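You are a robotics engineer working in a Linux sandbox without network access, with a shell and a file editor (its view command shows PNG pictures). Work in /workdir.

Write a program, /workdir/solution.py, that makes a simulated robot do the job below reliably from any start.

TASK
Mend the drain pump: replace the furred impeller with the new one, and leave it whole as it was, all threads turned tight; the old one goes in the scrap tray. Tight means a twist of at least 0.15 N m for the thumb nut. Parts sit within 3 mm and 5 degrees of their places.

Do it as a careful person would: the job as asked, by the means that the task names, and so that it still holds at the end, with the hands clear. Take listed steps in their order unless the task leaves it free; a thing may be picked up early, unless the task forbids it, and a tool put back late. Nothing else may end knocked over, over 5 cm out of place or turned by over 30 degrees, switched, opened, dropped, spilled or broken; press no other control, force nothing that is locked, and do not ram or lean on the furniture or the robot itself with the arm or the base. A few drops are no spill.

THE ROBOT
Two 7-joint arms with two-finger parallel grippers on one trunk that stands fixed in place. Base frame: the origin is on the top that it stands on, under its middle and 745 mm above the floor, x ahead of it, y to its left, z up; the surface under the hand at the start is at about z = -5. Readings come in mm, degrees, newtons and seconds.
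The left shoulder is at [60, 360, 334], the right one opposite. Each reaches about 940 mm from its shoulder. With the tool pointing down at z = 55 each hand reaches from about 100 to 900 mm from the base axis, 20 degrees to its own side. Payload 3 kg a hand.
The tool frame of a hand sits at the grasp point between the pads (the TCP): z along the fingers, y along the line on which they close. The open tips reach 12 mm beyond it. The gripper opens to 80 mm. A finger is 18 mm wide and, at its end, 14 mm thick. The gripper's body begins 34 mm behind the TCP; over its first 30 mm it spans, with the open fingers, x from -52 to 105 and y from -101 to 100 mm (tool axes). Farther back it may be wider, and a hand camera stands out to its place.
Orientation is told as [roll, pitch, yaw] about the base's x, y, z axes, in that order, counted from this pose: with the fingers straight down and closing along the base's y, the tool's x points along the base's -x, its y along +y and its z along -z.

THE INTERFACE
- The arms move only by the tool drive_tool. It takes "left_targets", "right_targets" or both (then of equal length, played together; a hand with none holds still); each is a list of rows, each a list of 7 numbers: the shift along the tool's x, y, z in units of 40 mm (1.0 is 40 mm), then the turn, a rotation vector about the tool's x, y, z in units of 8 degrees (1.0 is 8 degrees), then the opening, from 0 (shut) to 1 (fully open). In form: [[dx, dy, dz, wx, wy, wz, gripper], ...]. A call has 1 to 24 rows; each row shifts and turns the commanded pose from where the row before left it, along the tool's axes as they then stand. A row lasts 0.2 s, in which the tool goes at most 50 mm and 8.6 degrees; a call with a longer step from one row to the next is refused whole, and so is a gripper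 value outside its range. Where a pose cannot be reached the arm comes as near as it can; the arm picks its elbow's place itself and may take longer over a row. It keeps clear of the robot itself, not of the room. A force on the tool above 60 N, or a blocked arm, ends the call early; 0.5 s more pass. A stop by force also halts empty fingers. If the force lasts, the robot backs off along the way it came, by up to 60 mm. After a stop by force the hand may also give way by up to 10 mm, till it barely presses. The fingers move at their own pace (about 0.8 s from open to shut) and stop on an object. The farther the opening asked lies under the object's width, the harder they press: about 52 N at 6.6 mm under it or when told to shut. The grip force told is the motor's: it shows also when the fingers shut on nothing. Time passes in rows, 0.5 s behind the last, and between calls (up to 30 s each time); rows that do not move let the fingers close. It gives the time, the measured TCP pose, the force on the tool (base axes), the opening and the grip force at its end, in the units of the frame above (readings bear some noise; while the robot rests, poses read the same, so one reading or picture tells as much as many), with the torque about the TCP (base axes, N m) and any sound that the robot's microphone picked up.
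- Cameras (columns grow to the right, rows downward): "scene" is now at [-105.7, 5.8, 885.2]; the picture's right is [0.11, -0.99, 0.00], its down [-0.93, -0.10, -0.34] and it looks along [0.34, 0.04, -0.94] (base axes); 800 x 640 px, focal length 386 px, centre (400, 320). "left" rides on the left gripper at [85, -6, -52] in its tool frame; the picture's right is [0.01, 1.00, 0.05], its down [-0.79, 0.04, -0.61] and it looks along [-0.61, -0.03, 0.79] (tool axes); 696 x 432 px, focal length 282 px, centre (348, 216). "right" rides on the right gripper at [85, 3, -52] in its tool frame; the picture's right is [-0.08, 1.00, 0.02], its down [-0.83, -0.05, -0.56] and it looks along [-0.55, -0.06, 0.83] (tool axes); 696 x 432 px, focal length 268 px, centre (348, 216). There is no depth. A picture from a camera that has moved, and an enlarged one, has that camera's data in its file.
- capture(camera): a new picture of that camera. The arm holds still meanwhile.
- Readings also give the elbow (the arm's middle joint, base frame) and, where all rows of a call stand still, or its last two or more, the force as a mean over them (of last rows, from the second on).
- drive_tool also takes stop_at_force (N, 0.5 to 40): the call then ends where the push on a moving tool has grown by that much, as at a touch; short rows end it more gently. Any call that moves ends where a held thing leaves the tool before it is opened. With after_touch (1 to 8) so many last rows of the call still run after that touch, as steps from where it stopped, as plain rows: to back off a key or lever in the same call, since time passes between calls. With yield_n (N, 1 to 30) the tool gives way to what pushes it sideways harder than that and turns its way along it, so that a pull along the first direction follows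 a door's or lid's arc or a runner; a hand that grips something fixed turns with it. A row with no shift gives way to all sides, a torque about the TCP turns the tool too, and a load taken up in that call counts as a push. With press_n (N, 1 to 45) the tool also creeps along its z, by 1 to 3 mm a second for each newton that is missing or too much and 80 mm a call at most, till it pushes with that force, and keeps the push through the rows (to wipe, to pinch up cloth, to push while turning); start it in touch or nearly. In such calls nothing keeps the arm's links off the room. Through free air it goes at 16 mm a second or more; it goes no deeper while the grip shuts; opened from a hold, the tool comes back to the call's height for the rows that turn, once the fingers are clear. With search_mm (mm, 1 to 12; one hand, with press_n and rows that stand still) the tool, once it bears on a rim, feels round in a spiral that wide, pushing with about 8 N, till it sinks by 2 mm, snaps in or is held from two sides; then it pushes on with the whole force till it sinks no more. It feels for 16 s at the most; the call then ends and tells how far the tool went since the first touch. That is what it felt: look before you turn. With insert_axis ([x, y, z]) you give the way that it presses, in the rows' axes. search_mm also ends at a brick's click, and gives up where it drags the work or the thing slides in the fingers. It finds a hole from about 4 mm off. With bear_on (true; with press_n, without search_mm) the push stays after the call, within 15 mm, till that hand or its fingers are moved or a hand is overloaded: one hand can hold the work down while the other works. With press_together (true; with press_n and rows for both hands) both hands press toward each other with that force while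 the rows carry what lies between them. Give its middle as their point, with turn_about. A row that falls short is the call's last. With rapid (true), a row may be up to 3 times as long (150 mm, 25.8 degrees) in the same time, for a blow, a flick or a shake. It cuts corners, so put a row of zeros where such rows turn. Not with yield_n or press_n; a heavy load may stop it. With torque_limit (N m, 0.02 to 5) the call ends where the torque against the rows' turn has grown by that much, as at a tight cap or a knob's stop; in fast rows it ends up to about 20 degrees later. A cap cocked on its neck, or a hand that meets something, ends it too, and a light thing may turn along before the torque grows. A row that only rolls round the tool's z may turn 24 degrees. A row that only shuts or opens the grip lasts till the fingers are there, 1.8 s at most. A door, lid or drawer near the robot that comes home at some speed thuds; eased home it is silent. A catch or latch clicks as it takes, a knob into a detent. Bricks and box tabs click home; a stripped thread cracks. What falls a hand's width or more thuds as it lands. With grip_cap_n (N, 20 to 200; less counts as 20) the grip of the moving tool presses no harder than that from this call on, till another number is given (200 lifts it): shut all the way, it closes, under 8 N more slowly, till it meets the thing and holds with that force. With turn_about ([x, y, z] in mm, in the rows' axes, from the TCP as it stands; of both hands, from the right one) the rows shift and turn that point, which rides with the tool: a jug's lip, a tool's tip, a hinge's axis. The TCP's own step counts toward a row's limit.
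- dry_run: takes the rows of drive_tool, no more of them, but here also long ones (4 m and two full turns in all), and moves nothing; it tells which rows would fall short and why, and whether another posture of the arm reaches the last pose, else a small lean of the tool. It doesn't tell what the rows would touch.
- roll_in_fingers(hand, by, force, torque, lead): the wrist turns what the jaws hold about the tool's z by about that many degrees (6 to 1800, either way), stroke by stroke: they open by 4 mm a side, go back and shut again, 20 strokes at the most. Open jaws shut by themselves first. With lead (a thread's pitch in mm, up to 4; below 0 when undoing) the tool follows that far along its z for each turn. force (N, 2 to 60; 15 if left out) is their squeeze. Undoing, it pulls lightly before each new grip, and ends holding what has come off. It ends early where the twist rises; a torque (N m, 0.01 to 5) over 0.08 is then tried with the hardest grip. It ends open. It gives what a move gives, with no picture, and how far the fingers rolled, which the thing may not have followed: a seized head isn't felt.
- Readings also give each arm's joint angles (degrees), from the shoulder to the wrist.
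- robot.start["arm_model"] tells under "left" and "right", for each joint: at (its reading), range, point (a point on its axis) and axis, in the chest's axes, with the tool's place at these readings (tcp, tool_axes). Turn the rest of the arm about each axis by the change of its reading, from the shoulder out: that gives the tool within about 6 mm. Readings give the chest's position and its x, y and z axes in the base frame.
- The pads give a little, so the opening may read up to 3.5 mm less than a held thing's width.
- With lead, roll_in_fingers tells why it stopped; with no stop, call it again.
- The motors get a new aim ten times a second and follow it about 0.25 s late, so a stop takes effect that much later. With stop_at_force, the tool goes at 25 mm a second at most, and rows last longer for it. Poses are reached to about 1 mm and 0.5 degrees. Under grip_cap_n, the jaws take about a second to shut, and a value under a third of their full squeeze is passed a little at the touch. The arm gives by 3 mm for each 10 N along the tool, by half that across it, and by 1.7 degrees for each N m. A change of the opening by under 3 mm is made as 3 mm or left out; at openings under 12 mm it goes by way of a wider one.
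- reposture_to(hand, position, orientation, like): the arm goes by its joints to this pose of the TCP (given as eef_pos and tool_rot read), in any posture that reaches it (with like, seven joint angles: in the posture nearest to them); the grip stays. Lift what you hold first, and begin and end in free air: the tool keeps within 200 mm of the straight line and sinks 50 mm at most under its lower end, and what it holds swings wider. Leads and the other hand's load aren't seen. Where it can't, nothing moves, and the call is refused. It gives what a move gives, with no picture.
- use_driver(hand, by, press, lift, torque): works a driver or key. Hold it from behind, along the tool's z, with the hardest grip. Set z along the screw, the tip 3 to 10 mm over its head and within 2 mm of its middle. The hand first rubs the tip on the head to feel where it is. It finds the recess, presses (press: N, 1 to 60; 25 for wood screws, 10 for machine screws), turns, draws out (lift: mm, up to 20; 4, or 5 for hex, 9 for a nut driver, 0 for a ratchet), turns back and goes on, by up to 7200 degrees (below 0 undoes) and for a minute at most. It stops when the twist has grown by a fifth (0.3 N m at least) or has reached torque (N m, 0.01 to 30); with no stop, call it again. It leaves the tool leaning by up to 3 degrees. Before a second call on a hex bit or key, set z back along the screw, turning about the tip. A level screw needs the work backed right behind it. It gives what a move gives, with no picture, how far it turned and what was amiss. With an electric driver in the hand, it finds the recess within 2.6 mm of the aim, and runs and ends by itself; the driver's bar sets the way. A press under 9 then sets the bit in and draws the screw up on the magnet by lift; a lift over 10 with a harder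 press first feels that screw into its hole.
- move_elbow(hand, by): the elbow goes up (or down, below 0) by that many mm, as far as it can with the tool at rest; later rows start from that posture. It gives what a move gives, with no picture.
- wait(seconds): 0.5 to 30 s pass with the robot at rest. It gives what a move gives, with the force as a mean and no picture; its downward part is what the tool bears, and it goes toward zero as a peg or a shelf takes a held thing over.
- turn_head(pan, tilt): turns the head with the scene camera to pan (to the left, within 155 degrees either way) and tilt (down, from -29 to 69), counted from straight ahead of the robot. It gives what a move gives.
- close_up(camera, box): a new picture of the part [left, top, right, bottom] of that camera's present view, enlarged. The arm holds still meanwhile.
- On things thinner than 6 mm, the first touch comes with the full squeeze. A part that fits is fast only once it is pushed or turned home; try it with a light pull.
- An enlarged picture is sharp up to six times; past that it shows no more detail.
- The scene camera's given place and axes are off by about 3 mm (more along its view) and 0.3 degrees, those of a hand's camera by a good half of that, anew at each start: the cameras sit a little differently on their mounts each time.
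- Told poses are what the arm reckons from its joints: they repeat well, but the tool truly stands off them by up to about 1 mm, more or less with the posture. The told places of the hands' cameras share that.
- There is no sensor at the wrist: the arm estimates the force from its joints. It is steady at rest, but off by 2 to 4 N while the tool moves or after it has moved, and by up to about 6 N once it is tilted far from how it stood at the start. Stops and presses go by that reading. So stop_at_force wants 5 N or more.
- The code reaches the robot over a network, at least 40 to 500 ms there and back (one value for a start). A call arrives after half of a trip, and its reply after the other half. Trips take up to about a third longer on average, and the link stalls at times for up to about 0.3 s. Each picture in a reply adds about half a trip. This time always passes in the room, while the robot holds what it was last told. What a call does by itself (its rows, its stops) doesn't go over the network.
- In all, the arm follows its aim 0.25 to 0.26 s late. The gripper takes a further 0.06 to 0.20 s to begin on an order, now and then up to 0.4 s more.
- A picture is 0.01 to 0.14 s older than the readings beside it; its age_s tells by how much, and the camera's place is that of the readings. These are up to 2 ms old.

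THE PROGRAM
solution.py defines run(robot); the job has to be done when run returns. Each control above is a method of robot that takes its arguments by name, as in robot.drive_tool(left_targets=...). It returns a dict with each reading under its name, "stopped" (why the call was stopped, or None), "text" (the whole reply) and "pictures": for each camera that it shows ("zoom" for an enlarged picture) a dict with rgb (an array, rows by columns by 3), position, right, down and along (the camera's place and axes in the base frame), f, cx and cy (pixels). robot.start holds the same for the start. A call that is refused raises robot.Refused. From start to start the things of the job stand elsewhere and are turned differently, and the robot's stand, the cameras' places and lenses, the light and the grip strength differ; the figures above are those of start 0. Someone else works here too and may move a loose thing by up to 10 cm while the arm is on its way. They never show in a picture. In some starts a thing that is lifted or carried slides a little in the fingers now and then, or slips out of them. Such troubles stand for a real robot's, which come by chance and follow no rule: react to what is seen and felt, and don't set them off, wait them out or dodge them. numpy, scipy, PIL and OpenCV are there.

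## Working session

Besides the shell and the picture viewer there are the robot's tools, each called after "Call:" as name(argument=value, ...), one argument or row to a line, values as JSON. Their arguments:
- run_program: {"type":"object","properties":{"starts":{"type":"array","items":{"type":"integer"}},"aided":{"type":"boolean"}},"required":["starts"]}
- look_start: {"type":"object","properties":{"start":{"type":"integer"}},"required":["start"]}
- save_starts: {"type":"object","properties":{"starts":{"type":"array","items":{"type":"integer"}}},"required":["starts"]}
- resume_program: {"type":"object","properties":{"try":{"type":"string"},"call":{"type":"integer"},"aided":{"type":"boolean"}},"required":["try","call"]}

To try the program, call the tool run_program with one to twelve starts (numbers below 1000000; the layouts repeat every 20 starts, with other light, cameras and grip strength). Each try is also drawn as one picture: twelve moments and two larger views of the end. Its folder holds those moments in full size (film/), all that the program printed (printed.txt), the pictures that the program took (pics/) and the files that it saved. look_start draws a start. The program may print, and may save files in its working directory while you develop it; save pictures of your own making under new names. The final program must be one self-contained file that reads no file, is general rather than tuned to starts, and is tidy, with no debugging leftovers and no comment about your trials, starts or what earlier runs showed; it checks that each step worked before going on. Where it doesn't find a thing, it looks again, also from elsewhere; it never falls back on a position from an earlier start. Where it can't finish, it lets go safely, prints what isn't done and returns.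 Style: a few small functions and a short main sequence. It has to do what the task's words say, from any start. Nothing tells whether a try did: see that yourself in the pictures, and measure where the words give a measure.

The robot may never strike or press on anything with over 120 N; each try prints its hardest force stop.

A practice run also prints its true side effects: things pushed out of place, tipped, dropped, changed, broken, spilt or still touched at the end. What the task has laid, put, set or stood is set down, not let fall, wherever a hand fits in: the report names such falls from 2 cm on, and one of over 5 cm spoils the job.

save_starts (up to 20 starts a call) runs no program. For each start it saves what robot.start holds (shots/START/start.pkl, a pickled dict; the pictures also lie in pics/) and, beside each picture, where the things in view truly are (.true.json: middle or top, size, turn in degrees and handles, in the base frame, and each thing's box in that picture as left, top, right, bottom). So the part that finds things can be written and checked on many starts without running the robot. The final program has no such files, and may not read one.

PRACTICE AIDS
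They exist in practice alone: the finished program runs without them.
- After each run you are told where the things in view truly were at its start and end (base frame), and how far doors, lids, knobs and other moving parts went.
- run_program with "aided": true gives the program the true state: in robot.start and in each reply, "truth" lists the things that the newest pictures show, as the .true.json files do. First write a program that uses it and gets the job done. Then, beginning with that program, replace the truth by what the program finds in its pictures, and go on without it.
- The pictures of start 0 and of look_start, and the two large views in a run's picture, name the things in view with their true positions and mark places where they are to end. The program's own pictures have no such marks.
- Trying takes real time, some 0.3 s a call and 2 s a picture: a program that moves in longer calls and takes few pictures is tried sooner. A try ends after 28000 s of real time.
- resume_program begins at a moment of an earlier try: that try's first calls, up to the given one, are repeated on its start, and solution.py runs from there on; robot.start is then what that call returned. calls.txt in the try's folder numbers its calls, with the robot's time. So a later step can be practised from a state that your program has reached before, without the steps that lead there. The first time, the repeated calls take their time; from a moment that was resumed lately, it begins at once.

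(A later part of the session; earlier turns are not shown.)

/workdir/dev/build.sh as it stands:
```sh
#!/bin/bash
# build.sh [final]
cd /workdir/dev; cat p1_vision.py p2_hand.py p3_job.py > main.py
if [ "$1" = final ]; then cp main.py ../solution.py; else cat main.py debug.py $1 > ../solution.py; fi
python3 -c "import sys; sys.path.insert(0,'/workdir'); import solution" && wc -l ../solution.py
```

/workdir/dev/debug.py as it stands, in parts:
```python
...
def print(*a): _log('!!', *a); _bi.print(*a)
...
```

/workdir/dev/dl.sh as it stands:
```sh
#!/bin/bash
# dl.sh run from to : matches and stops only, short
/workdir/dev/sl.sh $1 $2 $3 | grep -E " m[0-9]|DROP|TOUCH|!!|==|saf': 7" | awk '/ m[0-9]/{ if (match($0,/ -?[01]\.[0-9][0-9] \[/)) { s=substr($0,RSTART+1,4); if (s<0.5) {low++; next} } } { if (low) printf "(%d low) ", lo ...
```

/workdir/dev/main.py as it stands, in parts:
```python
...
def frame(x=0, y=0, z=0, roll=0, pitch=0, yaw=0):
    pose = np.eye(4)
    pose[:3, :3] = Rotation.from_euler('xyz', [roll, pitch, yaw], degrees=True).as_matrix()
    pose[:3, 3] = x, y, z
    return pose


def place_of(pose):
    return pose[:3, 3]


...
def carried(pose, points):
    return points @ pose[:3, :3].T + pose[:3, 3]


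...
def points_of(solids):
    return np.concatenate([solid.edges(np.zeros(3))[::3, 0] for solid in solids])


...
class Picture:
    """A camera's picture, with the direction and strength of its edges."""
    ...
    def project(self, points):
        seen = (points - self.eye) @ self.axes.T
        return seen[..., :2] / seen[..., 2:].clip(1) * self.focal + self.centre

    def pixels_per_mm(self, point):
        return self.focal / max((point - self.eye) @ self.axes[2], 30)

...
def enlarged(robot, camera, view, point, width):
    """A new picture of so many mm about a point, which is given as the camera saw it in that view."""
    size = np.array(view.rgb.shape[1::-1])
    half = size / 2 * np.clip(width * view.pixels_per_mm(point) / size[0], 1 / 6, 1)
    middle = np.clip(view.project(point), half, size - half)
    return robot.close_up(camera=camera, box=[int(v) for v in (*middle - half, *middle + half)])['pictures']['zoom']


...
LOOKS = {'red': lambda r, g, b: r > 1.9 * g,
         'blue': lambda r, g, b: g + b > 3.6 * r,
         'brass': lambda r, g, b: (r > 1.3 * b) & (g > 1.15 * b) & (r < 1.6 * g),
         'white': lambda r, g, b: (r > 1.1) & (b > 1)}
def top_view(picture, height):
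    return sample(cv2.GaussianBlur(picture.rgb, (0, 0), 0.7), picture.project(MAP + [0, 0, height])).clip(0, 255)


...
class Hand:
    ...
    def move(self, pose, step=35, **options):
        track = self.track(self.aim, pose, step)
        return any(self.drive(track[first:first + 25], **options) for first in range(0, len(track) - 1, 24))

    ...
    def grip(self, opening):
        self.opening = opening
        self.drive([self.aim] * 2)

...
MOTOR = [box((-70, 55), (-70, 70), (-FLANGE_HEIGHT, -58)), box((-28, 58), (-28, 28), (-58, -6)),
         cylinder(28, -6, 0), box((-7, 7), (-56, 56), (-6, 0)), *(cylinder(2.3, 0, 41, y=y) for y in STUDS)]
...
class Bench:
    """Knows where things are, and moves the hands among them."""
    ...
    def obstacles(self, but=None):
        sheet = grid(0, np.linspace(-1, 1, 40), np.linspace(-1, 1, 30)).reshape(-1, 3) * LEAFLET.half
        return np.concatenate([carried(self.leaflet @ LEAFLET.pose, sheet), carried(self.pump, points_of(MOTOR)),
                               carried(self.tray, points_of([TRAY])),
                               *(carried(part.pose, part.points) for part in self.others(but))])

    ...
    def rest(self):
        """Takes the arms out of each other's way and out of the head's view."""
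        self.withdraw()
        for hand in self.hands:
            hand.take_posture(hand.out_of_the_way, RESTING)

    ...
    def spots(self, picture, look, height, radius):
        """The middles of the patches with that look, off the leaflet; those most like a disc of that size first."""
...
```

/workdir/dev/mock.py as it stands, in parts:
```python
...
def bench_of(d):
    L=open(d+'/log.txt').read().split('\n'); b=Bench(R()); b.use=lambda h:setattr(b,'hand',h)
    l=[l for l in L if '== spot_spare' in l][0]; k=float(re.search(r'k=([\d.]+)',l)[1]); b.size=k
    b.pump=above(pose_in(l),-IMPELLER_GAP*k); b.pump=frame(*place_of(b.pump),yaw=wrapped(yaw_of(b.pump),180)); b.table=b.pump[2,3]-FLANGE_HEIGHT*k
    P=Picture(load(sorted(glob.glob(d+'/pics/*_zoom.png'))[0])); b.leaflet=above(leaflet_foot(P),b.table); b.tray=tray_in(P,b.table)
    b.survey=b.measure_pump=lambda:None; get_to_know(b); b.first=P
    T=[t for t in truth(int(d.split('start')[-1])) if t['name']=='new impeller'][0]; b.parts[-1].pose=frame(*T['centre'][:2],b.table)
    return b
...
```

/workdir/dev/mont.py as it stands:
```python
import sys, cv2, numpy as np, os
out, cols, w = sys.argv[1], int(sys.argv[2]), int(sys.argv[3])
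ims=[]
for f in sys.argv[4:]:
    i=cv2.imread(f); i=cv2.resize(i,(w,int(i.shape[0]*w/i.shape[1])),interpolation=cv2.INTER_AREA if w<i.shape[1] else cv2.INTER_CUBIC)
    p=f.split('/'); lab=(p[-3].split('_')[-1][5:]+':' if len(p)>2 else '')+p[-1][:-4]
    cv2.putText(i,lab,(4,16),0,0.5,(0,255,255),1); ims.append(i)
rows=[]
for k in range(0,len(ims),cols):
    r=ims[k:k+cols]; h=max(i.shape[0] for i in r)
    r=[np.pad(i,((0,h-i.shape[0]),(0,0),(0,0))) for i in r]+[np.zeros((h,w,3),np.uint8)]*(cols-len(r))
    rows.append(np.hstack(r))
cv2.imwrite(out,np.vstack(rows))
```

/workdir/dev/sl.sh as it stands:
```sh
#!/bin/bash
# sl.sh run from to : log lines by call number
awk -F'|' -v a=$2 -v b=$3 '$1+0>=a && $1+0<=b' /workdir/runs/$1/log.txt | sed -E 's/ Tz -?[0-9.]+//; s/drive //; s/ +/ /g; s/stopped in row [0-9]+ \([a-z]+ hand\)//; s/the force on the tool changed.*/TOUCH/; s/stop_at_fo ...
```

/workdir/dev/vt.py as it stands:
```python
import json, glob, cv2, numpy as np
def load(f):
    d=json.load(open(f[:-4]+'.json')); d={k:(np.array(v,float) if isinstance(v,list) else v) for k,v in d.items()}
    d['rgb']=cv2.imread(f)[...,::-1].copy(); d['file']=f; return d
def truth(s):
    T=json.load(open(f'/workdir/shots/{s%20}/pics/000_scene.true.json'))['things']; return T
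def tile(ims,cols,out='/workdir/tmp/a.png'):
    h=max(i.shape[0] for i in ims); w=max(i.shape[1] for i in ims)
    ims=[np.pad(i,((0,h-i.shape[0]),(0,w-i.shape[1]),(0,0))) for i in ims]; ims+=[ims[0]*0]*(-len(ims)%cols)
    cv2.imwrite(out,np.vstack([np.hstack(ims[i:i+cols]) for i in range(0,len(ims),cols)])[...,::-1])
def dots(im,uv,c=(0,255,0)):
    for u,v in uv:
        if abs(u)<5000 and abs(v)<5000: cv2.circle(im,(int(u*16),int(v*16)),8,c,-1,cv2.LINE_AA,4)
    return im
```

```bash
cd /workdir/dev; tail -1 /tmp/t13.txt; grep -c none /tmp/t13.txt; grep -E "none|drag" /tmp/t13.txt | tr '\n' ';'; echo; for s in 22 23 29 31 36 32; do echo "--- $s"; grep DROP ../runs/031_start$s/log.txt; n=$(grep DROP ../runs/031_start$s/log.txt | head -1 | cut -d'|' -f1); ./dl.sh 031_start$s $n $((n+45)) | head -16; done
```

```text
Counter({'base': 141, 'drag': 20, 'leans': 18, 'none': 15, 'offs': 9})
16
0 [ -5. -59.] none;1 [ 76. -22.] none;2 [ 8. 45.] none;2 [90. 51.] drag;2 [ 85. -32.] none;4 [-12. -40.] none;4 [ 22. -42.] drag;4 [ 97. -30.] none;4 [ 45. -46.] drag;4 [ 76. -27.] drag;5 [ 38. -41.] none;5 [79. 14.] none;5 [92. 64.] drag;6 [-17. -56.] drag;8 [92. 47.] drag;8 [126.  38.] drag;9 [126.  -0.] drag;9 [146. -14.] drag;10 [ 75. -54.] drag;10 [117.  19.] none;11 [78.  9.] drag;11 [ 13. -87.] drag;11 [-42.  -9.] none;14 [ 26. -54.] drag;14 [ -1. -50.] drag;15 [ 17. -56.] none;15 [76. 77.] drag;15 [114.  -7.] none;16 [-6. 57.] drag;16 [16. 50.] none;16 [ 7. 48.] none;18 [93.  1.] drag;18 [125.  -7.] drag;19 [29. 54.] drag;19 [ -3. -56.] none;Counter({'base': 141, 'drag': 20, 'leans': 18, 'none': 15, 'offs': 9});
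--- 22
62|287  * DROP thumb nut [-29 -22 98]
62 * DROP Nut [-29 -22 98]
63 !! lay_aside: practice drop
(1 low) 88 m13 N 0.79 [269 0 -7]y-0t0 TRUE N[269 0 -1]t0
89 m14 N 0.82 [269 0 -8]y20t0 TRUE N[269 0 -1]t0
95 m15 N 0.72 [269 0 -7]y0t0 TRUE N[269 0 -1]t0
97 !! lay_aside: out of reach
105 m16 N 0.83 [269 0 -8]y-0t0 TRUE N[269 0 -1]t0
--- 23
57|210  * DROP thumb nut [22 -58 76]
57 * DROP Nut [22 -58 76]
58 !! lay_aside: practice drop
(1 low) 84 m12 N 0.58 [306 95 -22]y177t68 TRUE N[251 90 91]t0
85 m13 N 0.59 [303 85 -29]y2t68 TRUE N[251 90 91]t0
90 m14 N 0.50 [307 30 -13]y177t60 TRUE N[277 -7 2]t0
95 m15 N 0.75 [250 90 83]y-26t0 TRUE N[251 90 91]t0
96 m16 N 0.73 [250 90 83]y10t0 TRUE N[251 90 91]t0
--- 29
57|240  * DROP thumb nut [-23 -66 91]
57 * DROP Nut [-23 -66 91]
58 !! lay_aside: practice drop
(1 low) 85 m12 N 0.53 [351 185 -5]y89t90 TRUE N[311 166 95]t0
91 m13 N 0.78 [430 -64 -8]y16t1 TRUE N[428 -65 -1]t0
92 m14 N 0.76 [430 -64 -8]y20t1 TRUE N[428 -65 -1]t0
93 !! lay_aside: no hand has room to grip the Nut
101 m15 N 0.82 [429 -64 -7]y20t0 TRUE N[428 -65 -1]t0
101 !! lay_aside: no hand has room to grip the Nut
--- 31
61|273  * DROP thumb nut [27 8 91]
61 * DROP Nut [27 8 91]
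62 !! lay_aside: practice drop
(1 low) 83 m13 N 0.73 [430 40 6]y-0t179.5
84 m14 N 0.70 [430 40 6]y0t179.7
85 !! lay_aside: no hand has room to grip the Nut
93 m15 N 0.73 [429 39 7]y-0t179.3
93 !! lay_aside: no hand has room to grip the Nut
100 m16 N 0.70 [430 40 5]y0t179.8
100 !! lay_aside: no hand has room to grip the Nut
--- 36
60|252  * DROP thumb nut [29 -70 92]
60 * DROP Nut [29 -70 92]
61 !! lay_aside: practice drop
(1 low) 86 m13 N 0.76 [315 -4 -9]y8t0 TRUE N[316 -4 -2]t0
87 m14 N 0.79 [315 -4 -9]y20t0 TRUE N[316 -4 -2]t0
88 !! lay_aside: no hand has room to grip the Nut
96 m15 N 0.74 [315 -3 -9]y-0t2 TRUE N[316 -4 -2]t0
96 !! lay_aside: no hand has room to grip the Nut
103 m16 N 0.81 [316 -4 -9]y9t0 TRUE N[316 -4 -2]t0
103 !! lay_aside: no hand has room to grip the Nut
--- 32
60|271  * DROP thumb nut [-20 -74 74]
60 * DROP Nut [-20 -74 74]
61 !! lay_aside: practice drop
(1 low) 86 m13 N 0.69 [348 19 9]y-95t89 TRUE N[348 13 9]t90
87 m14 N 0.68 [348 19 9]y84t90 TRUE N[348 13 9]t90
93 m15 N 0.64 [348 19 9]y84t90 TRUE N[348 13 9]t90
(1 low) 96 !! lay_aside: the Nut is not where it should be
104 m17 N 0.64 [348 19 9]y84t90 TRUE N[348 13 9]t90
```

```bash
cd /workdir/dev; ./sl.sh 031_start22 89 135 j | cut -c1-200; ls ../runs/031_start22/film; F=""; for s in 22 23 29 31 36 32 28 34 33; do F="$F $(ls ../runs/031_start$s/film/* | tail -2 | head -1)"; done; echo $F; python3 mont.py /workdir/tmp/a.jpg 3 560 $F
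```

```text
89|354 m14 thumb n 0.82 [269.6 0.8 -8.1]y20.0t0.6 d[0.2 0.1 -0.4] TRUE thumb n[269 0 -1]t0
92|380 r [270.2 -0.9 99.2] [0.0 0.4 60.4] F[-2 -1 1] gap 33.6 j[52 7 7 153 -2 21 1] 
93|381 r [262.3 -11.9 65.5] [0.0 -23.9 60.0] F[-2 -1 1] gap 33.6 j[64 19 -5 165 -4 -27 3] 
94|382 r [262.0 -12.2 40.2] [-0.1 -23.8 60.0] F[-0 -1 1] gap 33.6 j[64 25 -4 163 -3 -32 3] 
95|382 m15 thumb n 0.72 [269.7 0.5 -7.3]y0.4t0.2 d[0.1 -0.3 0.8] TRUE thumb n[269 0 -1]t0
96|383 r [263.7 -9.5 35.9] [0.2 -24.3 59.9] F[0 -2 1] gap 33.6 j[63 26 -4 162 -4 -33 4] 
97|385 * r {'saf': 10} [266.7 -4.4 24.3] [-0.1 -23.8 60.1] F[0 -2 1] gap 33.6 j[60 29 -0 160 -0 -33 -0] right hand out of reach, approached as far as the arm can: row 5 (row 5: joint 6 at its end (1 i
97|385 !! lay_aside: out of reach
98|386 r [266.8 -4.4 24.4] [-0.1 -23.8 60.0] F[0 -2 2] gap 33.6 j[60 29 -0 160 -0 -33 -0] 
99|387 r [267.1 -4.3 24.4] [-0.1 -23.8 60.1] F[-1 -2 1] gap 44.6 j[60 29 -0 160 -0 -33 -0] 
100|388 r [260.1 -16.8 55.9] [-0.1 -23.8 60.1] F[-0 -0 -1] gap 44.6 j[60 21 0 165 -0 -30 -0] 
102|389 r [260.2 -16.9 65.4] [-0.1 -23.8 60.1] F[-1 -2 1] gap 44.6 j[60 18 0 166 0 -28 -0] 
103|390 r [270.1 0.7 100.1] [0.0 -0.1 59.9] F[-2 -1 -1] gap 44.6 j[58 7 2 153 -0 20 0] 
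104|392 r [270.2 0.6 98.8] [0.0 -0.2 59.9] F[-2 -1 -1] gap 79.6 j[58 7 2 153 -1 20 0] 
105|392 m16 thumb n 0.83 [269.5 0.4 -8.2]y-0.3t0.5 d[-0.2 -0.1 -0.9] TRUE thumb n[269 0 -1]t0
106|398 r [330.5 -0.8 430.2] [0.4 0.0 50.1] F[-1 -1 0] gap 79.6 j[52 -20 1 125 1 75 2] 
107|399 r [330.4 -0.6 430.0] [0.4 0.0 50.1] F[-1 -1 0] gap 79.6 j[52 -20 1 125 1 75 2] 
108|402 r [520.5 -380.6 431.6] [0.0 0.0 0.0] F[-1 -1 -0] gap 79.6 j[25 -20 -24 123 -8 75 4] 
109|403 repos r [520.4 -380.0 430.0] [-0.2 -0.2 0.0] F[-2 -1 2] gap 79.6 j[57 -30 -49 123 -23 79 17] 
110|404 l [520.3 380.1 429.9] [0.2 -0.1 0.1] F[-1 0 0] gap 80.0 j[56 -30 -48 123 -22 79 16] 
111|408 l [330.5 0.5 430.2] [-0.1 -0.1 -50.1] F[1 0 1] gap 80.0 j[82 -22 -25 125 -9 75 11] 
112|410 repos l [330.2 0.6 430.1] [-0.2 0.0 -50.1] F[-1 1 1] gap 80.0 j[51 -20 2 125 1 75 2] 
113|412 l [330.2 0.6 430.0] [-0.2 0.0 -50.1] F[-1 1 1] gap 19.6 j[51 -20 2 125 1 75 2] 
114|412 m17 10 0.99 [326.9 -0.2 431.9]y-50.1t0.2 d[-3.3 -0.8 1.9] TRUE thumb n[334 96 92]t0
116|414 l [330.2 0.6 430.0] [-0.2 0.0 -50.1] F[-1 1 1] gap 33.6 j[51 -20 2 125 1 75 2] 
117|419 l [261.0 -19.6 80.4] [-0.1 42.5 -117.0] F[1 1 0] gap 33.6 j[65 24 8 128 -34 66 -19] 
118|420 l [258.2 -19.8 65.6] [0.1 44.3 -119.6] F[-0 1 0] gap 33.6 j[66 27 7 127 -37 66 -18] 
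119|421 l [257.8 -20.3 34.9] [0.2 44.3 -120.0] F[-1 1 1] gap 33.6 j[66 31 7 126 -39 64 -16] 
120|421 m18 thumb n 0.78 [268.4 -0.8 -7.8]y1.0t4.8 d[-1.1 -1.2 0.4] TRUE thumb n[269 0 -1]t0
121|422 l [260.0 -16.7 29.7] [0.2 44.2 -120.0] F[-0 -0 1] gap 33.6 j[66 32 7 126 -39 63 -16] 
122|424 * l {'saf': 10} [267.2 -3.9 14.1] [-0.4 44.0 -120.4] F[-1 0 2] gap 33.6 j[65 33 6 127 -41 60 -16] : TOUCH
122|424 !! lay_aside: the fingers met something by the thumb nut
123|425 l [267.2 -3.9 14.1] [-0.4 44.0 -120.4] F[-1 0 2] gap 33.6 j[65 33 6 127 -41 60 -16] 
124|426 l [267.2 -3.9 14.2] [-0.4 44.0 -120.4] F[-1 0 1] gap 44.4 j[65 33 6 127 -41 60 -16] 
125|428 l [254.8 -24.8 39.3] [-0.4 44.0 -120.4] F[-0 0 1] gap 44.4 j[66 31 8 125 -38 64 -17] 
126|429 l [254.6 -24.4 65.5] [-0.4 43.9 -120.4] F[0 0 1] gap 44.4 j[66 27 8 127 -37 66 -19] 
127|434 l [326.4 0.4 416.2] [-0.1 1.6 -52.4] F[-2 1 -1] gap 44.4 j[51 -19 2 126 1 74 0] 
128|435 l [329.4 1.2 430.4] [-0.1 -0.3 -49.7] F[-1 -0 -1] gap 44.4 j[50 -20 3 126 1 74 2] 
129|436 l [329.3 1.0 430.1] [0.0 -0.2 -49.8] F[-1 0 -1] gap 44.4 j[50 -20 3 126 1 74 2] 
130|439 l [519.5 380.1 429.9] [-0.2 -0.3 0.0] F[0 -0 0] gap 44.4 j[24 -20 -23 124 -8 75 4] 
131|442 repos l [520.3 380.4 429.6] [-0.2 -0.2 0.0] F[-0 -1 0] gap 44.4 j[57 -30 -49 123 -22 79 16] 
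132|443 r [520.1 -380.0 430.1] [-0.2 -0.2 0.0] F[-2 -1 2] gap 79.6 j[56 -30 -48 123 -22 79 16] 
133|445 r [329.1 0.9 430.1] [0.0 0.1 49.9] F[-1 -1 1] gap 79.6 j[82 -22 -25 125 -10 76 12] 
134|447 repos r [330.2 -0.4 430.2] [-0.1 0.1 49.9] F[0 1 1] gap 79.6 j[51 -20 2 125 0 75 3] 
00_0s.png
01_13s.png
02_25s.png
03_50s.png
04_70s.png
05_88s.png
06_229s.png
07_307s.png
08_377s.png
09_443s.png
10_494s.png
11_553s.png
../runs/031_start22/film/10_494s.png ../runs/031_start23/film/10_415s.png ../runs/031_start29/film/10_381s.png ../runs/031_start31/film/10_371s.png ../runs/031_start36/film/10_355s.png ../runs/031_start32/film/10_394s.png ../runs/031_start28/film/10_1034s.png ../runs/031_start34/film/10_2082s.png ../runs/031_start33/film/10_2134s.png
```

View /workdir/tmp/a.jpg

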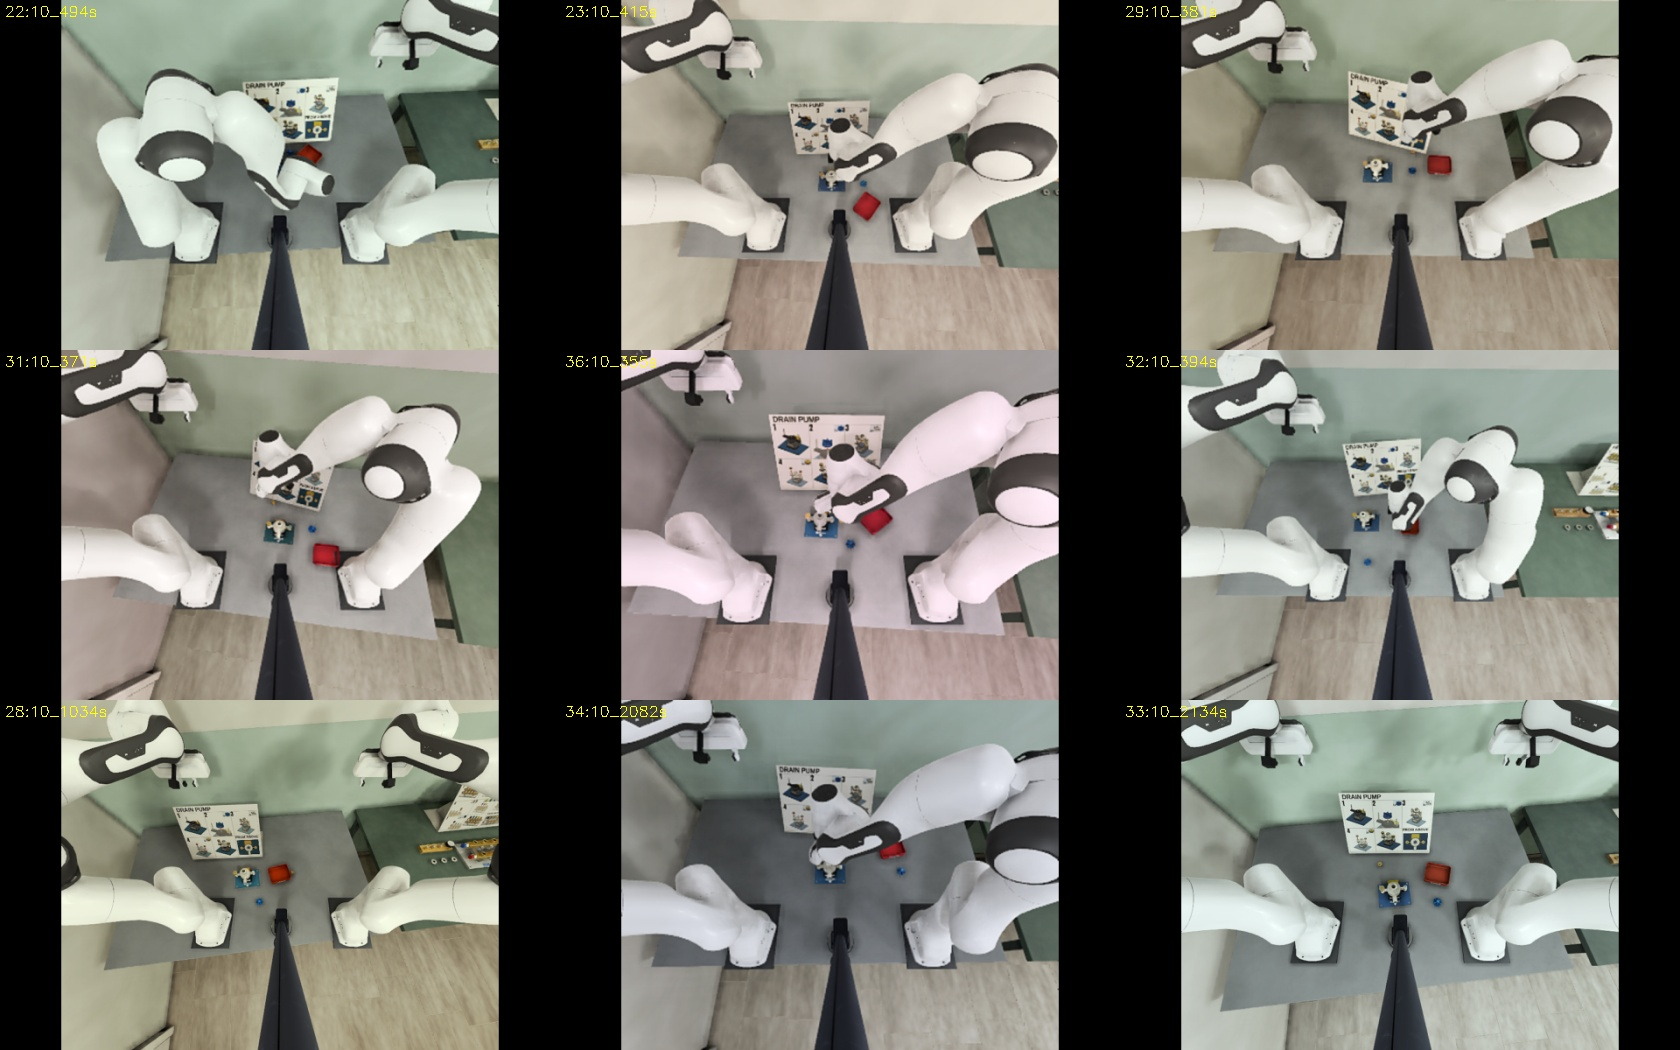

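```bash
cd /workdir/dev; echo --- 33; ./dl.sh 031_start33 55 260 | head -60; echo --- 34;  ./dl.sh 031_start34 55 170 | head -24; echo --- 28;  ./dl.sh 031_start28 55 250 | head -60
```

```text
--- 33
57 m11 N(held) 0.67 [196 -22 118]y-0t0 TRUE N[196 -22 126]t0
60 * DROP Nut [64 -60 66]
61 !! lay_aside: practice drop
(1 low) 82 m13 N 0.71 [366 -13 4]y8t179.3
83 m14 N 0.73 [366 -13 4]y-20t179.2
89 m15 N 0.71 [365 -14 5]y0t179.0
92 m16 N 0.75 [365 -14 5]y1t178.8
95 m17 N(held) 0.72 [365 -14 20]y6t178 TRUE N[366 -14 15]t180
109 * r {'saf': 7} [336 125 20] [0 58 119]
110 m18 N(held) 0.68 [338 123 19]y115t120 TRUE N[341 119 17]t122
128 m19 N 0.72 [352 98 5]y-0t179 TRUE N[352 99 -1]t180
129 m20 N 0.71 [352 98 4]y-10t179 TRUE N[352 99 -1]t180
135 m21 N 0.68 [351 98 6]y0t179 TRUE N[352 99 -1]t180
138 m22 N 0.73 [351 98 5]y0t178 TRUE N[352 99 -1]t180
141 m23 N(held) 0.72 [351 97 20]y1t179 TRUE N[352 98 15]t180
155 * r {'saf': 7} [336 126 19] [0 57 120]
156 m24 N(held) 0.65 [337 124 18]y123t120 TRUE N[340 120 16]t122
174 m25 N 0.68 [351 99 4]y7t179 TRUE N[351 99 -1]t180
175 m26 N 0.69 [351 99 4]y-10t179 TRUE N[351 99 -1]t180
181 m27 N 0.71 [351 99 5]y0t179 TRUE N[351 99 -1]t180
184 m28 N 0.68 [351 98 5]y0t178 TRUE N[351 99 -1]t180
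187 m29 N(held) 0.68 [351 98 20]y-5t178 TRUE N[351 99 15]t180
201 * r {'saf': 7} [336 125 20] [0 58 120]
202 m30 N(held) 0.67 [337 124 19]y123t120 TRUE N[340 120 17]t122
220 m31 N 0.69 [350 98 4]y7t179 TRUE N[350 98 -1]t180
221 m32 N 0.72 [350 98 5]y-10t179 TRUE N[350 98 -1]t180
227 m33 N 0.75 [350 97 5]y0t179 TRUE N[350 98 -1]t180
230 m34 N 0.72 [350 97 6]y0t179 TRUE N[350 98 -1]t180
233 m35 N(held) 0.67 [350 97 20]y-5t178 TRUE N[350 98 14]t180
247 * r {'saf': 7} [336 126 20] [0 58 120]
248 m36 N(held) 0.66 [337 124 19]y117t120 TRUE N[340 120 17]t122
--- 34
56 m11 N(held) 0.70 [306 -1 114]y-5t0 TRUE N[307 -1 120]t0
60 * DROP Nut [43 -87 92]
61 !! lay_aside: practice drop
(1 low) 86 m13 N 0.53 [343 107 12]y90t99 TRUE N[305 93 93]t0
90 m14 N 0.56 [365 39 -8]y-178t63 TRUE pump ho[292 46 82]t0
95 m15 N 0.71 [305 93 85]y0t0 TRUE N[305 93 93]t0
96 m16 N 0.75 [305 93 85]y10t0 TRUE N[305 93 93]t0
(2 low) 114 m19 N 0.53 [353 56 5]y-0t119 TRUE pump ho[292 46 82]t0
119 m20 N 0.51 [340 27 40]y-89t111 TRUE pump ho[292 46 82]t0
(8 low) 160 !! lay_aside: the Nut is not to be seen
--- 28
57 m11 N(held) 0.70 [278 153 114]y12t0 TRUE N[278 153 121]t0
61 * DROP Nut [-35 -77 92]
62 !! lay_aside: practice drop
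73 m12 N 0.55 [284 171 95]y-27t89 TRUE pump ho[260 198 83]t0
85 m13 10 0.98 [330 -1 431]y-50t0 TRUE pump ho[260 198 83]t0
89 m14 N 0.71 [245 -116 7]y16t179 TRUE N[245 -115 3]t180
90 m15 N 0.71 [245 -116 7]y0t179 TRUE N[245 -115 3]t180
96 m16 N 0.71 [246 -115 8]y-0t179 TRUE N[245 -115 3]t180
99 m17 N 0.65 [246 -115 8]y0t179 TRUE N[245 -115 3]t180
102 m18 N(held) 0.63 [240 -114 22]y0t179 TRUE N[239 -115 17]t180
107 * l {'saf': 7} [405 20 24] [-0 57 -60]
108 m19 N(held) 0.52 [403 24 21]y-60t98 TRUE N[400 30 24]t98
126 m20 N 0.77 [426 -15 8]y16t179.3
127 m21 N 0.77 [426 -15 7]y-19t179.3
133 m22 N 0.73 [426 -14 8]y0t179.1
136 m23 N 0.66 [426 -14 8]y0t179.5
139 m24 N(held) 0.69 [426 -21 22]y-5t179 TRUE N[426 -22 16]t180
142 !! lay_aside: : the held thing left the tool
159 m25 N 0.79 [310 -128 8]y16t179.1
160 m26 N 0.76 [310 -128 8]y-9t179.0
166 m27 N 0.79 [309 -128 8]y0t179.1
169 m28 N 0.76 [309 -128 8]y0t179.5
172 m29 N(held) 0.78 [315 -129 22]y0t179 TRUE N[316 -129 16]t180
176 !! lay_aside: : the held thing left the tool
(2 low) 203 m32 N 0.54 [337 200 4]y-174t56 TRUE pump ho[260 198 83]t0
215 m33 N 0.52 [247 273 -5]y-84t107 TRUE N[267 246 94]t0
(3 low) 243 !! lay_aside: the Nut is not to be seen
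```

```bash
cd /workdir/dev; cat > t14.py <<'E'
from mock import *
ims=[]
for s,c in ((28,(308,-64)),(34,(502,-143)),(32,(348,13)),(23,(277,-7))):
    d=f'/workdir/runs/031_start{s}'; b=bench_of(d)
    fs=[f for f in sorted(glob.glob(d+'/pics/*_zoom.png'),key=lambda f:int(os.path.basename(f).split('_')[0])) if load(f)['position'][2]>700]
    P=Picture(load(fs[-1])); rgb=top_view(P,b.table+6); i,j=(c[0]+40)//2,(c[1]+600)//2
    bg=np.median(rgb[rgb.sum(2)>0],0); m=LOOKS['brass'](*cv2.split((rgb+5)/(bg+5))).astype('u1')
    print(s,[x.round() for x in b.spots(P,'brass',b.table+6,11)])
    row=[rgb]+[np.dstack([x*255]*3) for x in (m,cv2.medianBlur(m,3),cv2.medianBlur(m,5))]
    ims.append(np.hstack([cv2.resize(x[i-50:i+50,j-50:j+70].astype('u1'),None,fx=3,fy=3,interpolation=0) for x in row]))
cv2.imwrite('/workdir/tmp/a.jpg',np.vstack(ims)[...,::-1])
E
python3 t14.py; python3 mont.py /workdir/tmp/b.jpg 3 460 ../runs/031_start32/m01[456].jpg; ./dl.sh 031_start35 55 130 | head -24;  ./dl.sh 031_start30 55 150 | head -24
```

```text
28 [array([308., -72.,   2.]), array([308., 266.,   2.]), array([327., 204.,   2.])]
34 [array([353., 102.,  -1.]), array([370.,  46.,  -1.])]
32 [array([347.,  14.,   4.]), array([360., 264.,   4.]), array([371., 187.,   4.])]
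23 [array([303., 102.,  -5.]), array([317.,  44.,  -5.])]
57 m11 N(held) 0.66 [287 39 115]y-6t0 TRUE N[288 40 122]t0
60 * DROP Nut [24 -74 74]
61 !! lay_aside: practice drop
(1 low) 86 m13 N 0.77 [314 -53 -10]y24t1 TRUE N[314 -54 -4]t0
87 m14 N 0.76 [314 -53 -10]y10t0 TRUE N[314 -54 -4]t0
93 m15 N 0.57 [314 -54 -10]y0t0 TRUE N[314 -54 -4]t0
(1 low) 96 !! lay_aside: the Nut is not where it should be
104 m17 N 0.76 [314 -53 -10]y9t0 TRUE N[314 -54 -4]t0
113 m18 10 0.99 [330 -0 428]y-50t0 TRUE pump ho[278 91 81]t0
119 m19 N 0.75 [313 -54 -10]y-0t0 TRUE N[314 -54 -4]t0
122 m20 N 0.78 [313 -54 -9]y-0t0 TRUE N[314 -54 -4]t0
125 m21 N(held) 0.76 [314 -60 3]y5t0 TRUE N[314 -60 10]t0
130 * l {'saf': 7} [371 -90 6] [0 23 -120]
57 * DROP Nut [25 -69 92]
58 !! lay_aside: practice drop
(1 low) 83 m12 N 0.77 [347 -2 1]y8t0 TRUE N[347 -2 9]t0
84 m13 N 0.76 [347 -2 1]y-0t0 TRUE N[347 -2 9]t0
85 !! lay_aside: no hand has room to grip the Nut
93 m14 N 0.81 [347 -2 2]y0t0 TRUE N[347 -2 9]t0
103 m15 10 0.99 [331 -1 429]y-49t0 TRUE pump ho[304 64 84]t0
108 m16 N 0.70 [347 -2 0]y-0t5 TRUE N[347 -2 9]t0
111 m17 N 0.64 [346 -2 1]y0t3 TRUE N[347 -2 9]t0
114 m18 N(held) 0.62 [341 -12 10]y-5t4 TRUE N[342 -11 19]t0
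116 * l {'saf': 10} [341 -13 54] [0 43 -119]
116 !! lay_aside: the hand met something on its way
125 m19 N(held) 0.70 [342 -13 61]y0t2 TRUE N[343 -12 69]t0
130 * l {'saf': 7} [367 -147 13] [0 23 -60]
131 m20 N(held) 0.74 [371 -152 -2]y61t20 TRUE N[370 -150 5]t20
150 m21 N 0.83 [369 -151 -4]y24t0 TRUE N[369 -151 3]t0
```

View /workdir/tmp/a.jpg

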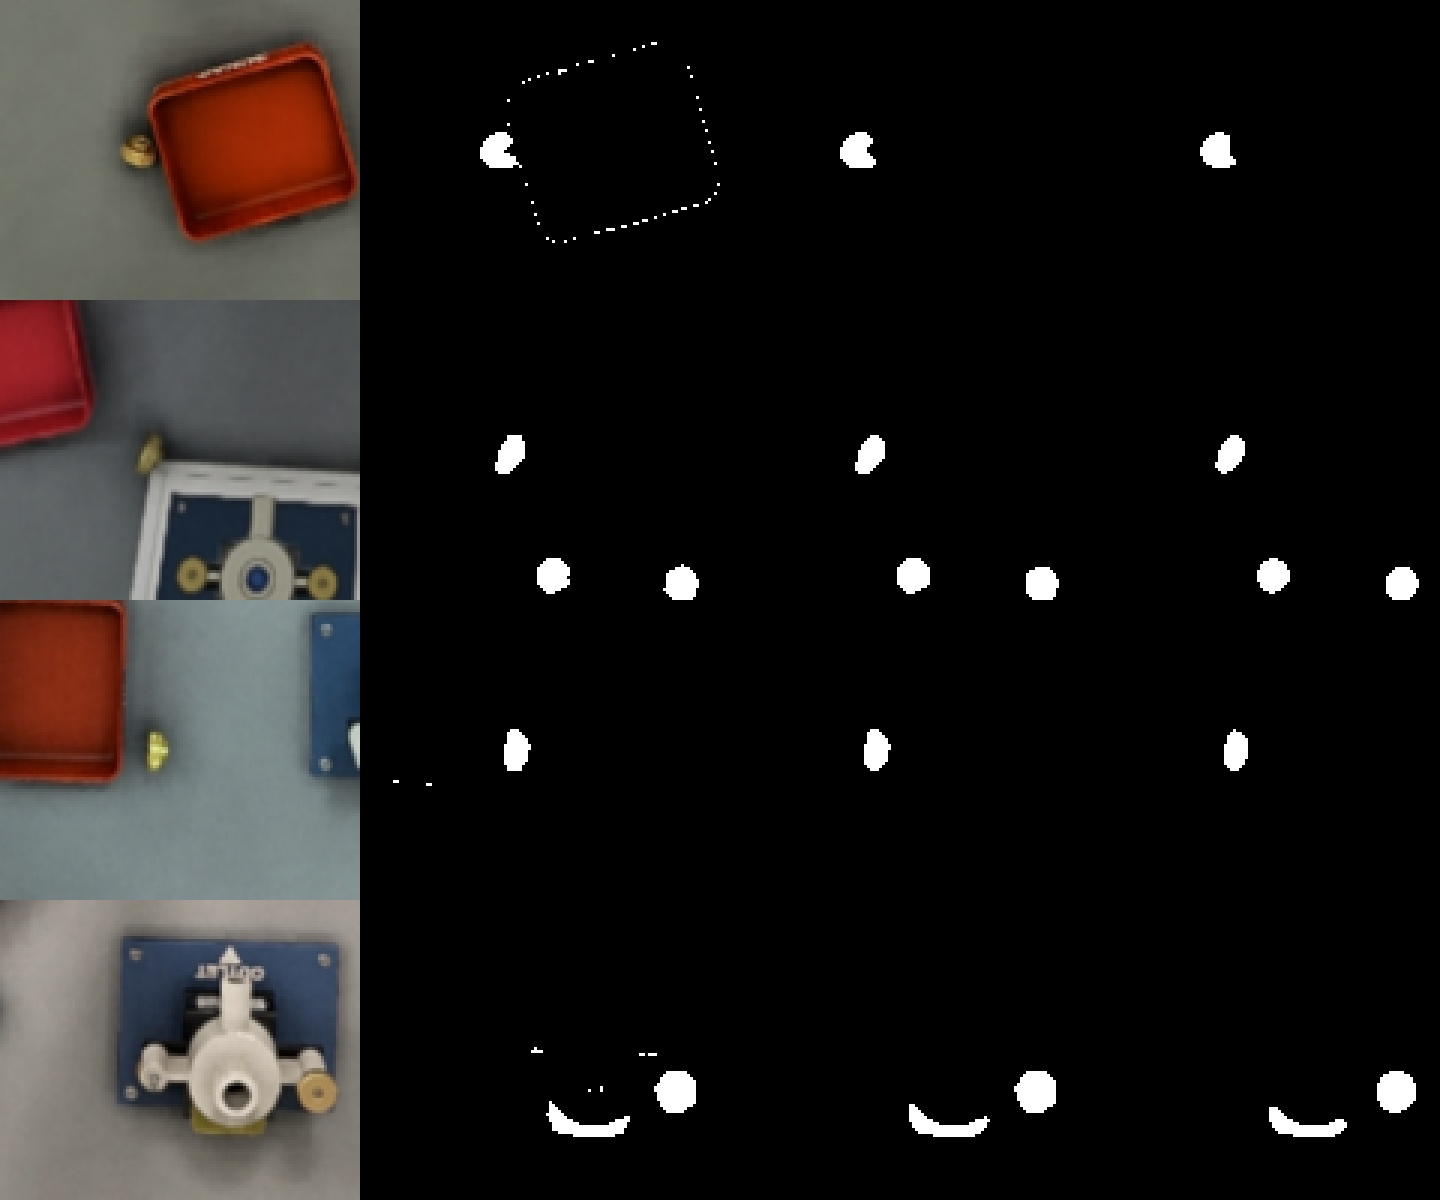

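View /workdir/tmp/b.jpg

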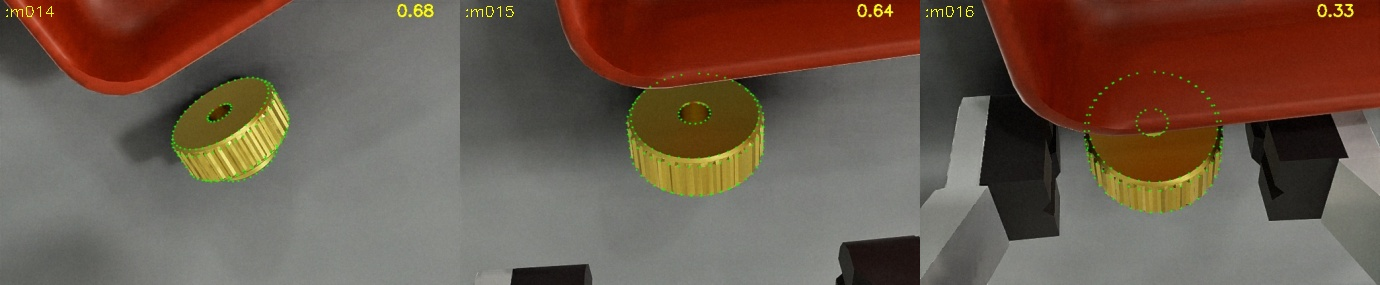

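```bash
cd /workdir/dev; cat > t15.py <<'E'
from mock import *
ims=[]
for s in (23,34,36):
    d=f'/workdir/runs/031_start{s}'; b=bench_of(d)
    fs=sorted(glob.glob(d+'/pics/*_zoom.png'),key=lambda f:int(os.path.basename(f).split('_')[0]))
    S=[load(f) for f in fs[:60]]; S=[x for x in S if x['position'][2]<400 and x['f']<620]
    for x in (S[0],S[-1]) if s==36 else (S[2],S[3]):
        P=Picture(x); im=P.rgb.astype('u1').copy(); dots(im,P.project(carried(b.pump,points_of(MOTOR)))); dots(im,P.project(b.obstacles()[:1200:30]))
        c=P.project(place_of(b.pump)-[0,0,30]); k=640/(260*P.pixels_per_mm(place_of(b.pump)-[0,0,30]))
        ims.append(cv2.warpAffine(im,np.array([[k,0,320-k*c[0]],[0,k,220-k*c[1]]]),(640,440),flags=cv2.INTER_CUBIC))
cv2.imwrite('/workdir/tmp/a.jpg',np.vstack([np.hstack(ims[i:i+2]) for i in (0,2,4)])[...,::-1])
E
python3 t15.py
cat > x_side.py <<'E'

def _run(robot):
    b = Bench(robot); r, l = b.hands; b.rest()
    r.grip(22); l.grip(80)
    r.move(frame(330, -130, 330, yaw=0)); l.move(frame(330, 260, 300, yaw=-90)); l.move(frame(330, 200, 300, pitch=55, yaw=-90))
    _pk.dump((r.pose, robot.capture(camera='left')['pictures']['left'], enlarged(robot, 'left', l.first_view, carried(l.first_pose @ inv(l.pose), place_of(r.pose) + [-20, 0, 60]), 320)), open('side.pkl', 'wb'))
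E
./build.sh x_side.py
```

```text
1181 ../solution.pyTraceback (most recent call last):
  File "/workdir/dev/t15.py", line 7, in <module>
    for x in (S[0],S[-1]) if s==36 else (S[2],S[3]):
                                              ~^^^
IndexError: list index out of range
```

View /workdir/tmp/a.jpg

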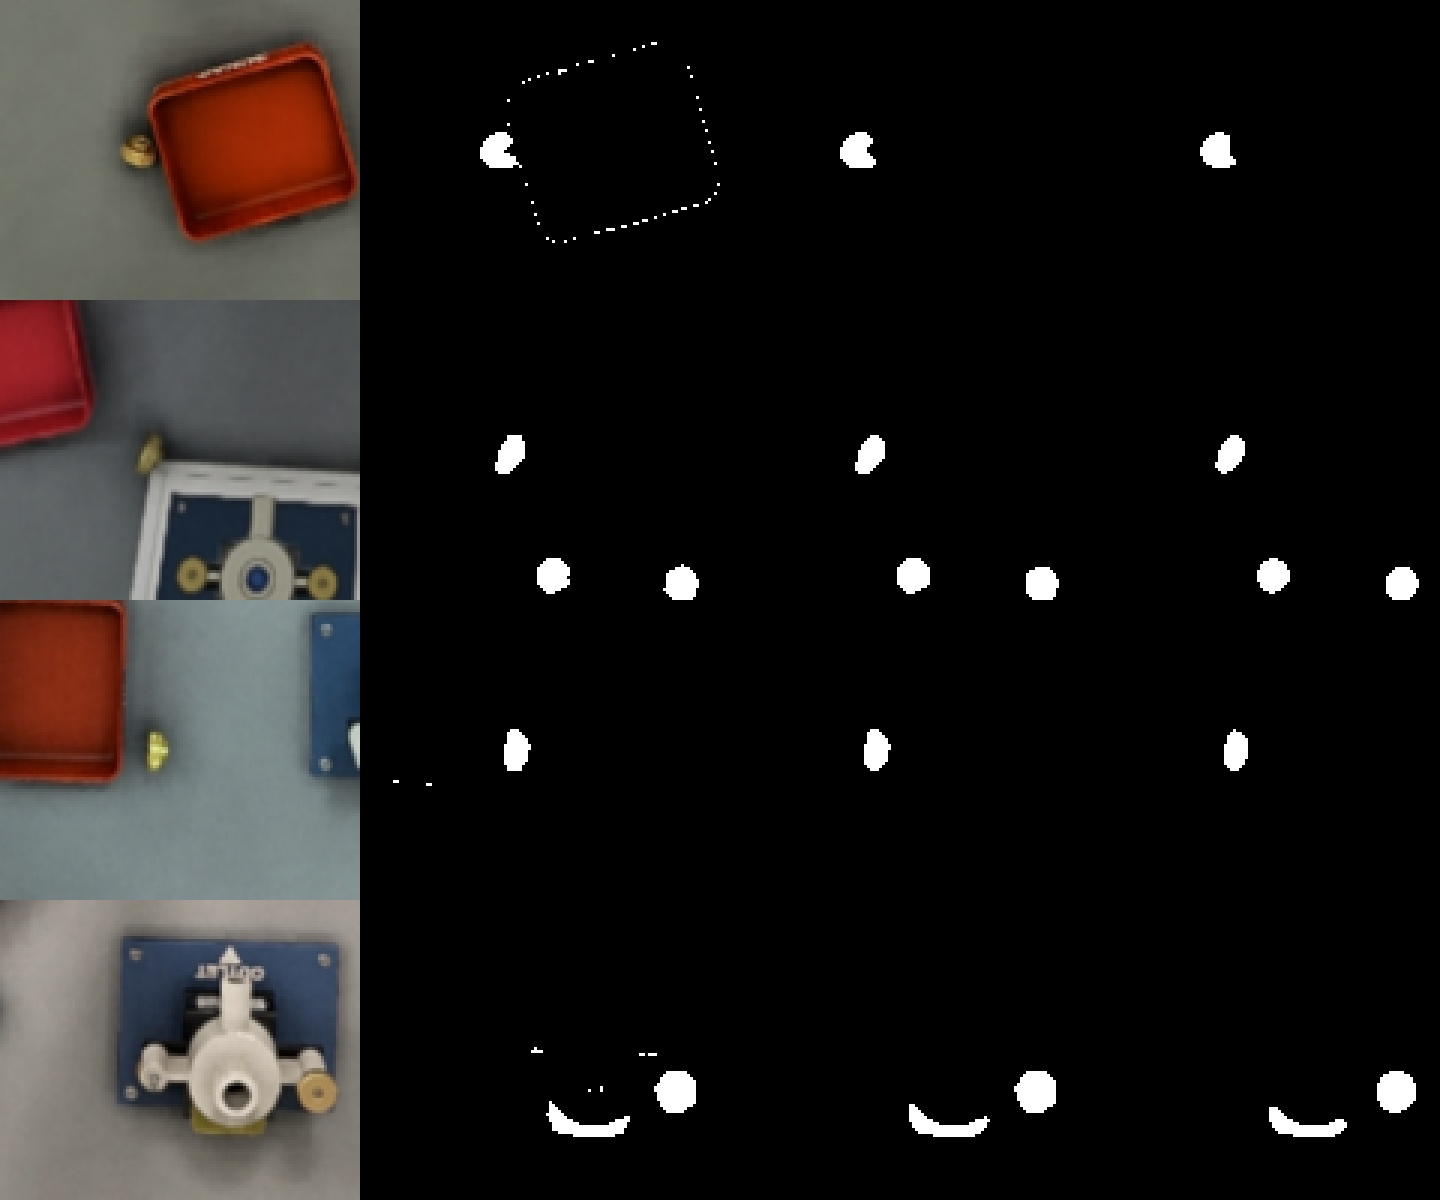

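Call:
run_program(
  starts=[34],
  aided=true,
)

```text
start 34: the program ran to its end; ended at 22 s after 11 calls; force stops 0; side effects: none; picture: runs/032_start34/film.png
truly, at the start (base frame, mm): new impeller middle [316.0, -285.0, 4.0], turned 68.0 degrees; pump housing middle [292.0, 46.0, 82.0], turned -89.0 degrees; thumb nut middle [305.0, 93.0, 93.0], turned 166.0 degrees; thumb nut middle [306.0, -1.0, 93.0], turned 24.0 degrees; scrap tray top [437.0, -247.0, -2.0], turned -78.0 degrees; leaflet middle [622.0, 63.0, 128.0], turned -94.0 degrees; scrap tray middle [437.0, -247.0, 7.0], turned -78.0 degrees
truly, at the end (base frame, mm): new impeller middle [316.0, -285.0, 4.0], turned 68.0 degrees; pump housing middle [292.0, 46.0, 82.0], turned -89.0 degrees; thumb nut middle [305.0, 93.0, 93.0], turned 166.0 degrees; thumb nut middle [306.0, -1.0, 93.0], turned 24.0 degrees; scrap tray top [437.0, -247.0, -2.0], turned -78.0 degrees; scrap tray middle [437.0, -247.0, 7.0], turned -78.0 degrees; leaflet middle [622.0, 63.0, 128.0], turned -94.0 degrees
CRASH 411, in <genexpr>
    return any(self.drive(track[first:first + 25], **options) for first in range(0, len(track) - 1, 24))
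               ~~~~~~~~~~^^^^^^^^^^^^^^^^^^^^^^^^^^^^^^^^^^^^
  File "solution.py", line 406, in drive
    raise Trouble(stopped.split(';')[0])
<run_path>.Trouble: out of reach
```

```bash
cd /workdir/dev; ./sl.sh 032_start34 7 12 j | grep '|' | cut -c1-220 | tail -6; sed -i 's/for x in (S\[0\],S\[-1\]) if s==36 else (S\[2\],S\[3\]):/for x in (S[0 if s==36 else -2],S[-1]):/; s/for s in (23,34,36)/for s in (34,36)/; s/for i in (0,2,4)/for i in (0,2)/; s/tmp\/a.jpg/tmp\/c.jpg/' t15.py; python3 t15.py
```

```text
7|13 r [519.5 -380.0 430.1] [-0.1 0.0 -0.1] F[-0 1 -0] gap 22.3 j[56 -30 -48 123 -22 79 17] 
8|14 l [520.0 379.8 430.0] [-0.1 -0.3 0.1] F[1 1 1] gap 80.0 j[56 -30 -48 123 -22 79 17] 
9|17 r [329.4 -130.9 330.2] [-0.3 -0.2 -0.2] F[0 0 -1] gap 22.3 j[63 -37 -21 152 -14 64 53] 
10|20 l [328.9 261.2 301.5] [-0.4 0.0 -90.3] F[0 2 -0] gap 80.0 j[66 -63 -42 162 -38 78 -37] 
11|22 l [329.3 205.9 300.3] [-0.2 49.9 -90.0] F[0 -0 -1] gap 80.0 j[80 -18 -28 143 -34 98 -25] left hand out of reach, approached as far as the arm can: row 7 (row 7: the arm would meet the other arm; short by 5.0 mm and
11|22 CRASH Traceback (most recent call last):
```

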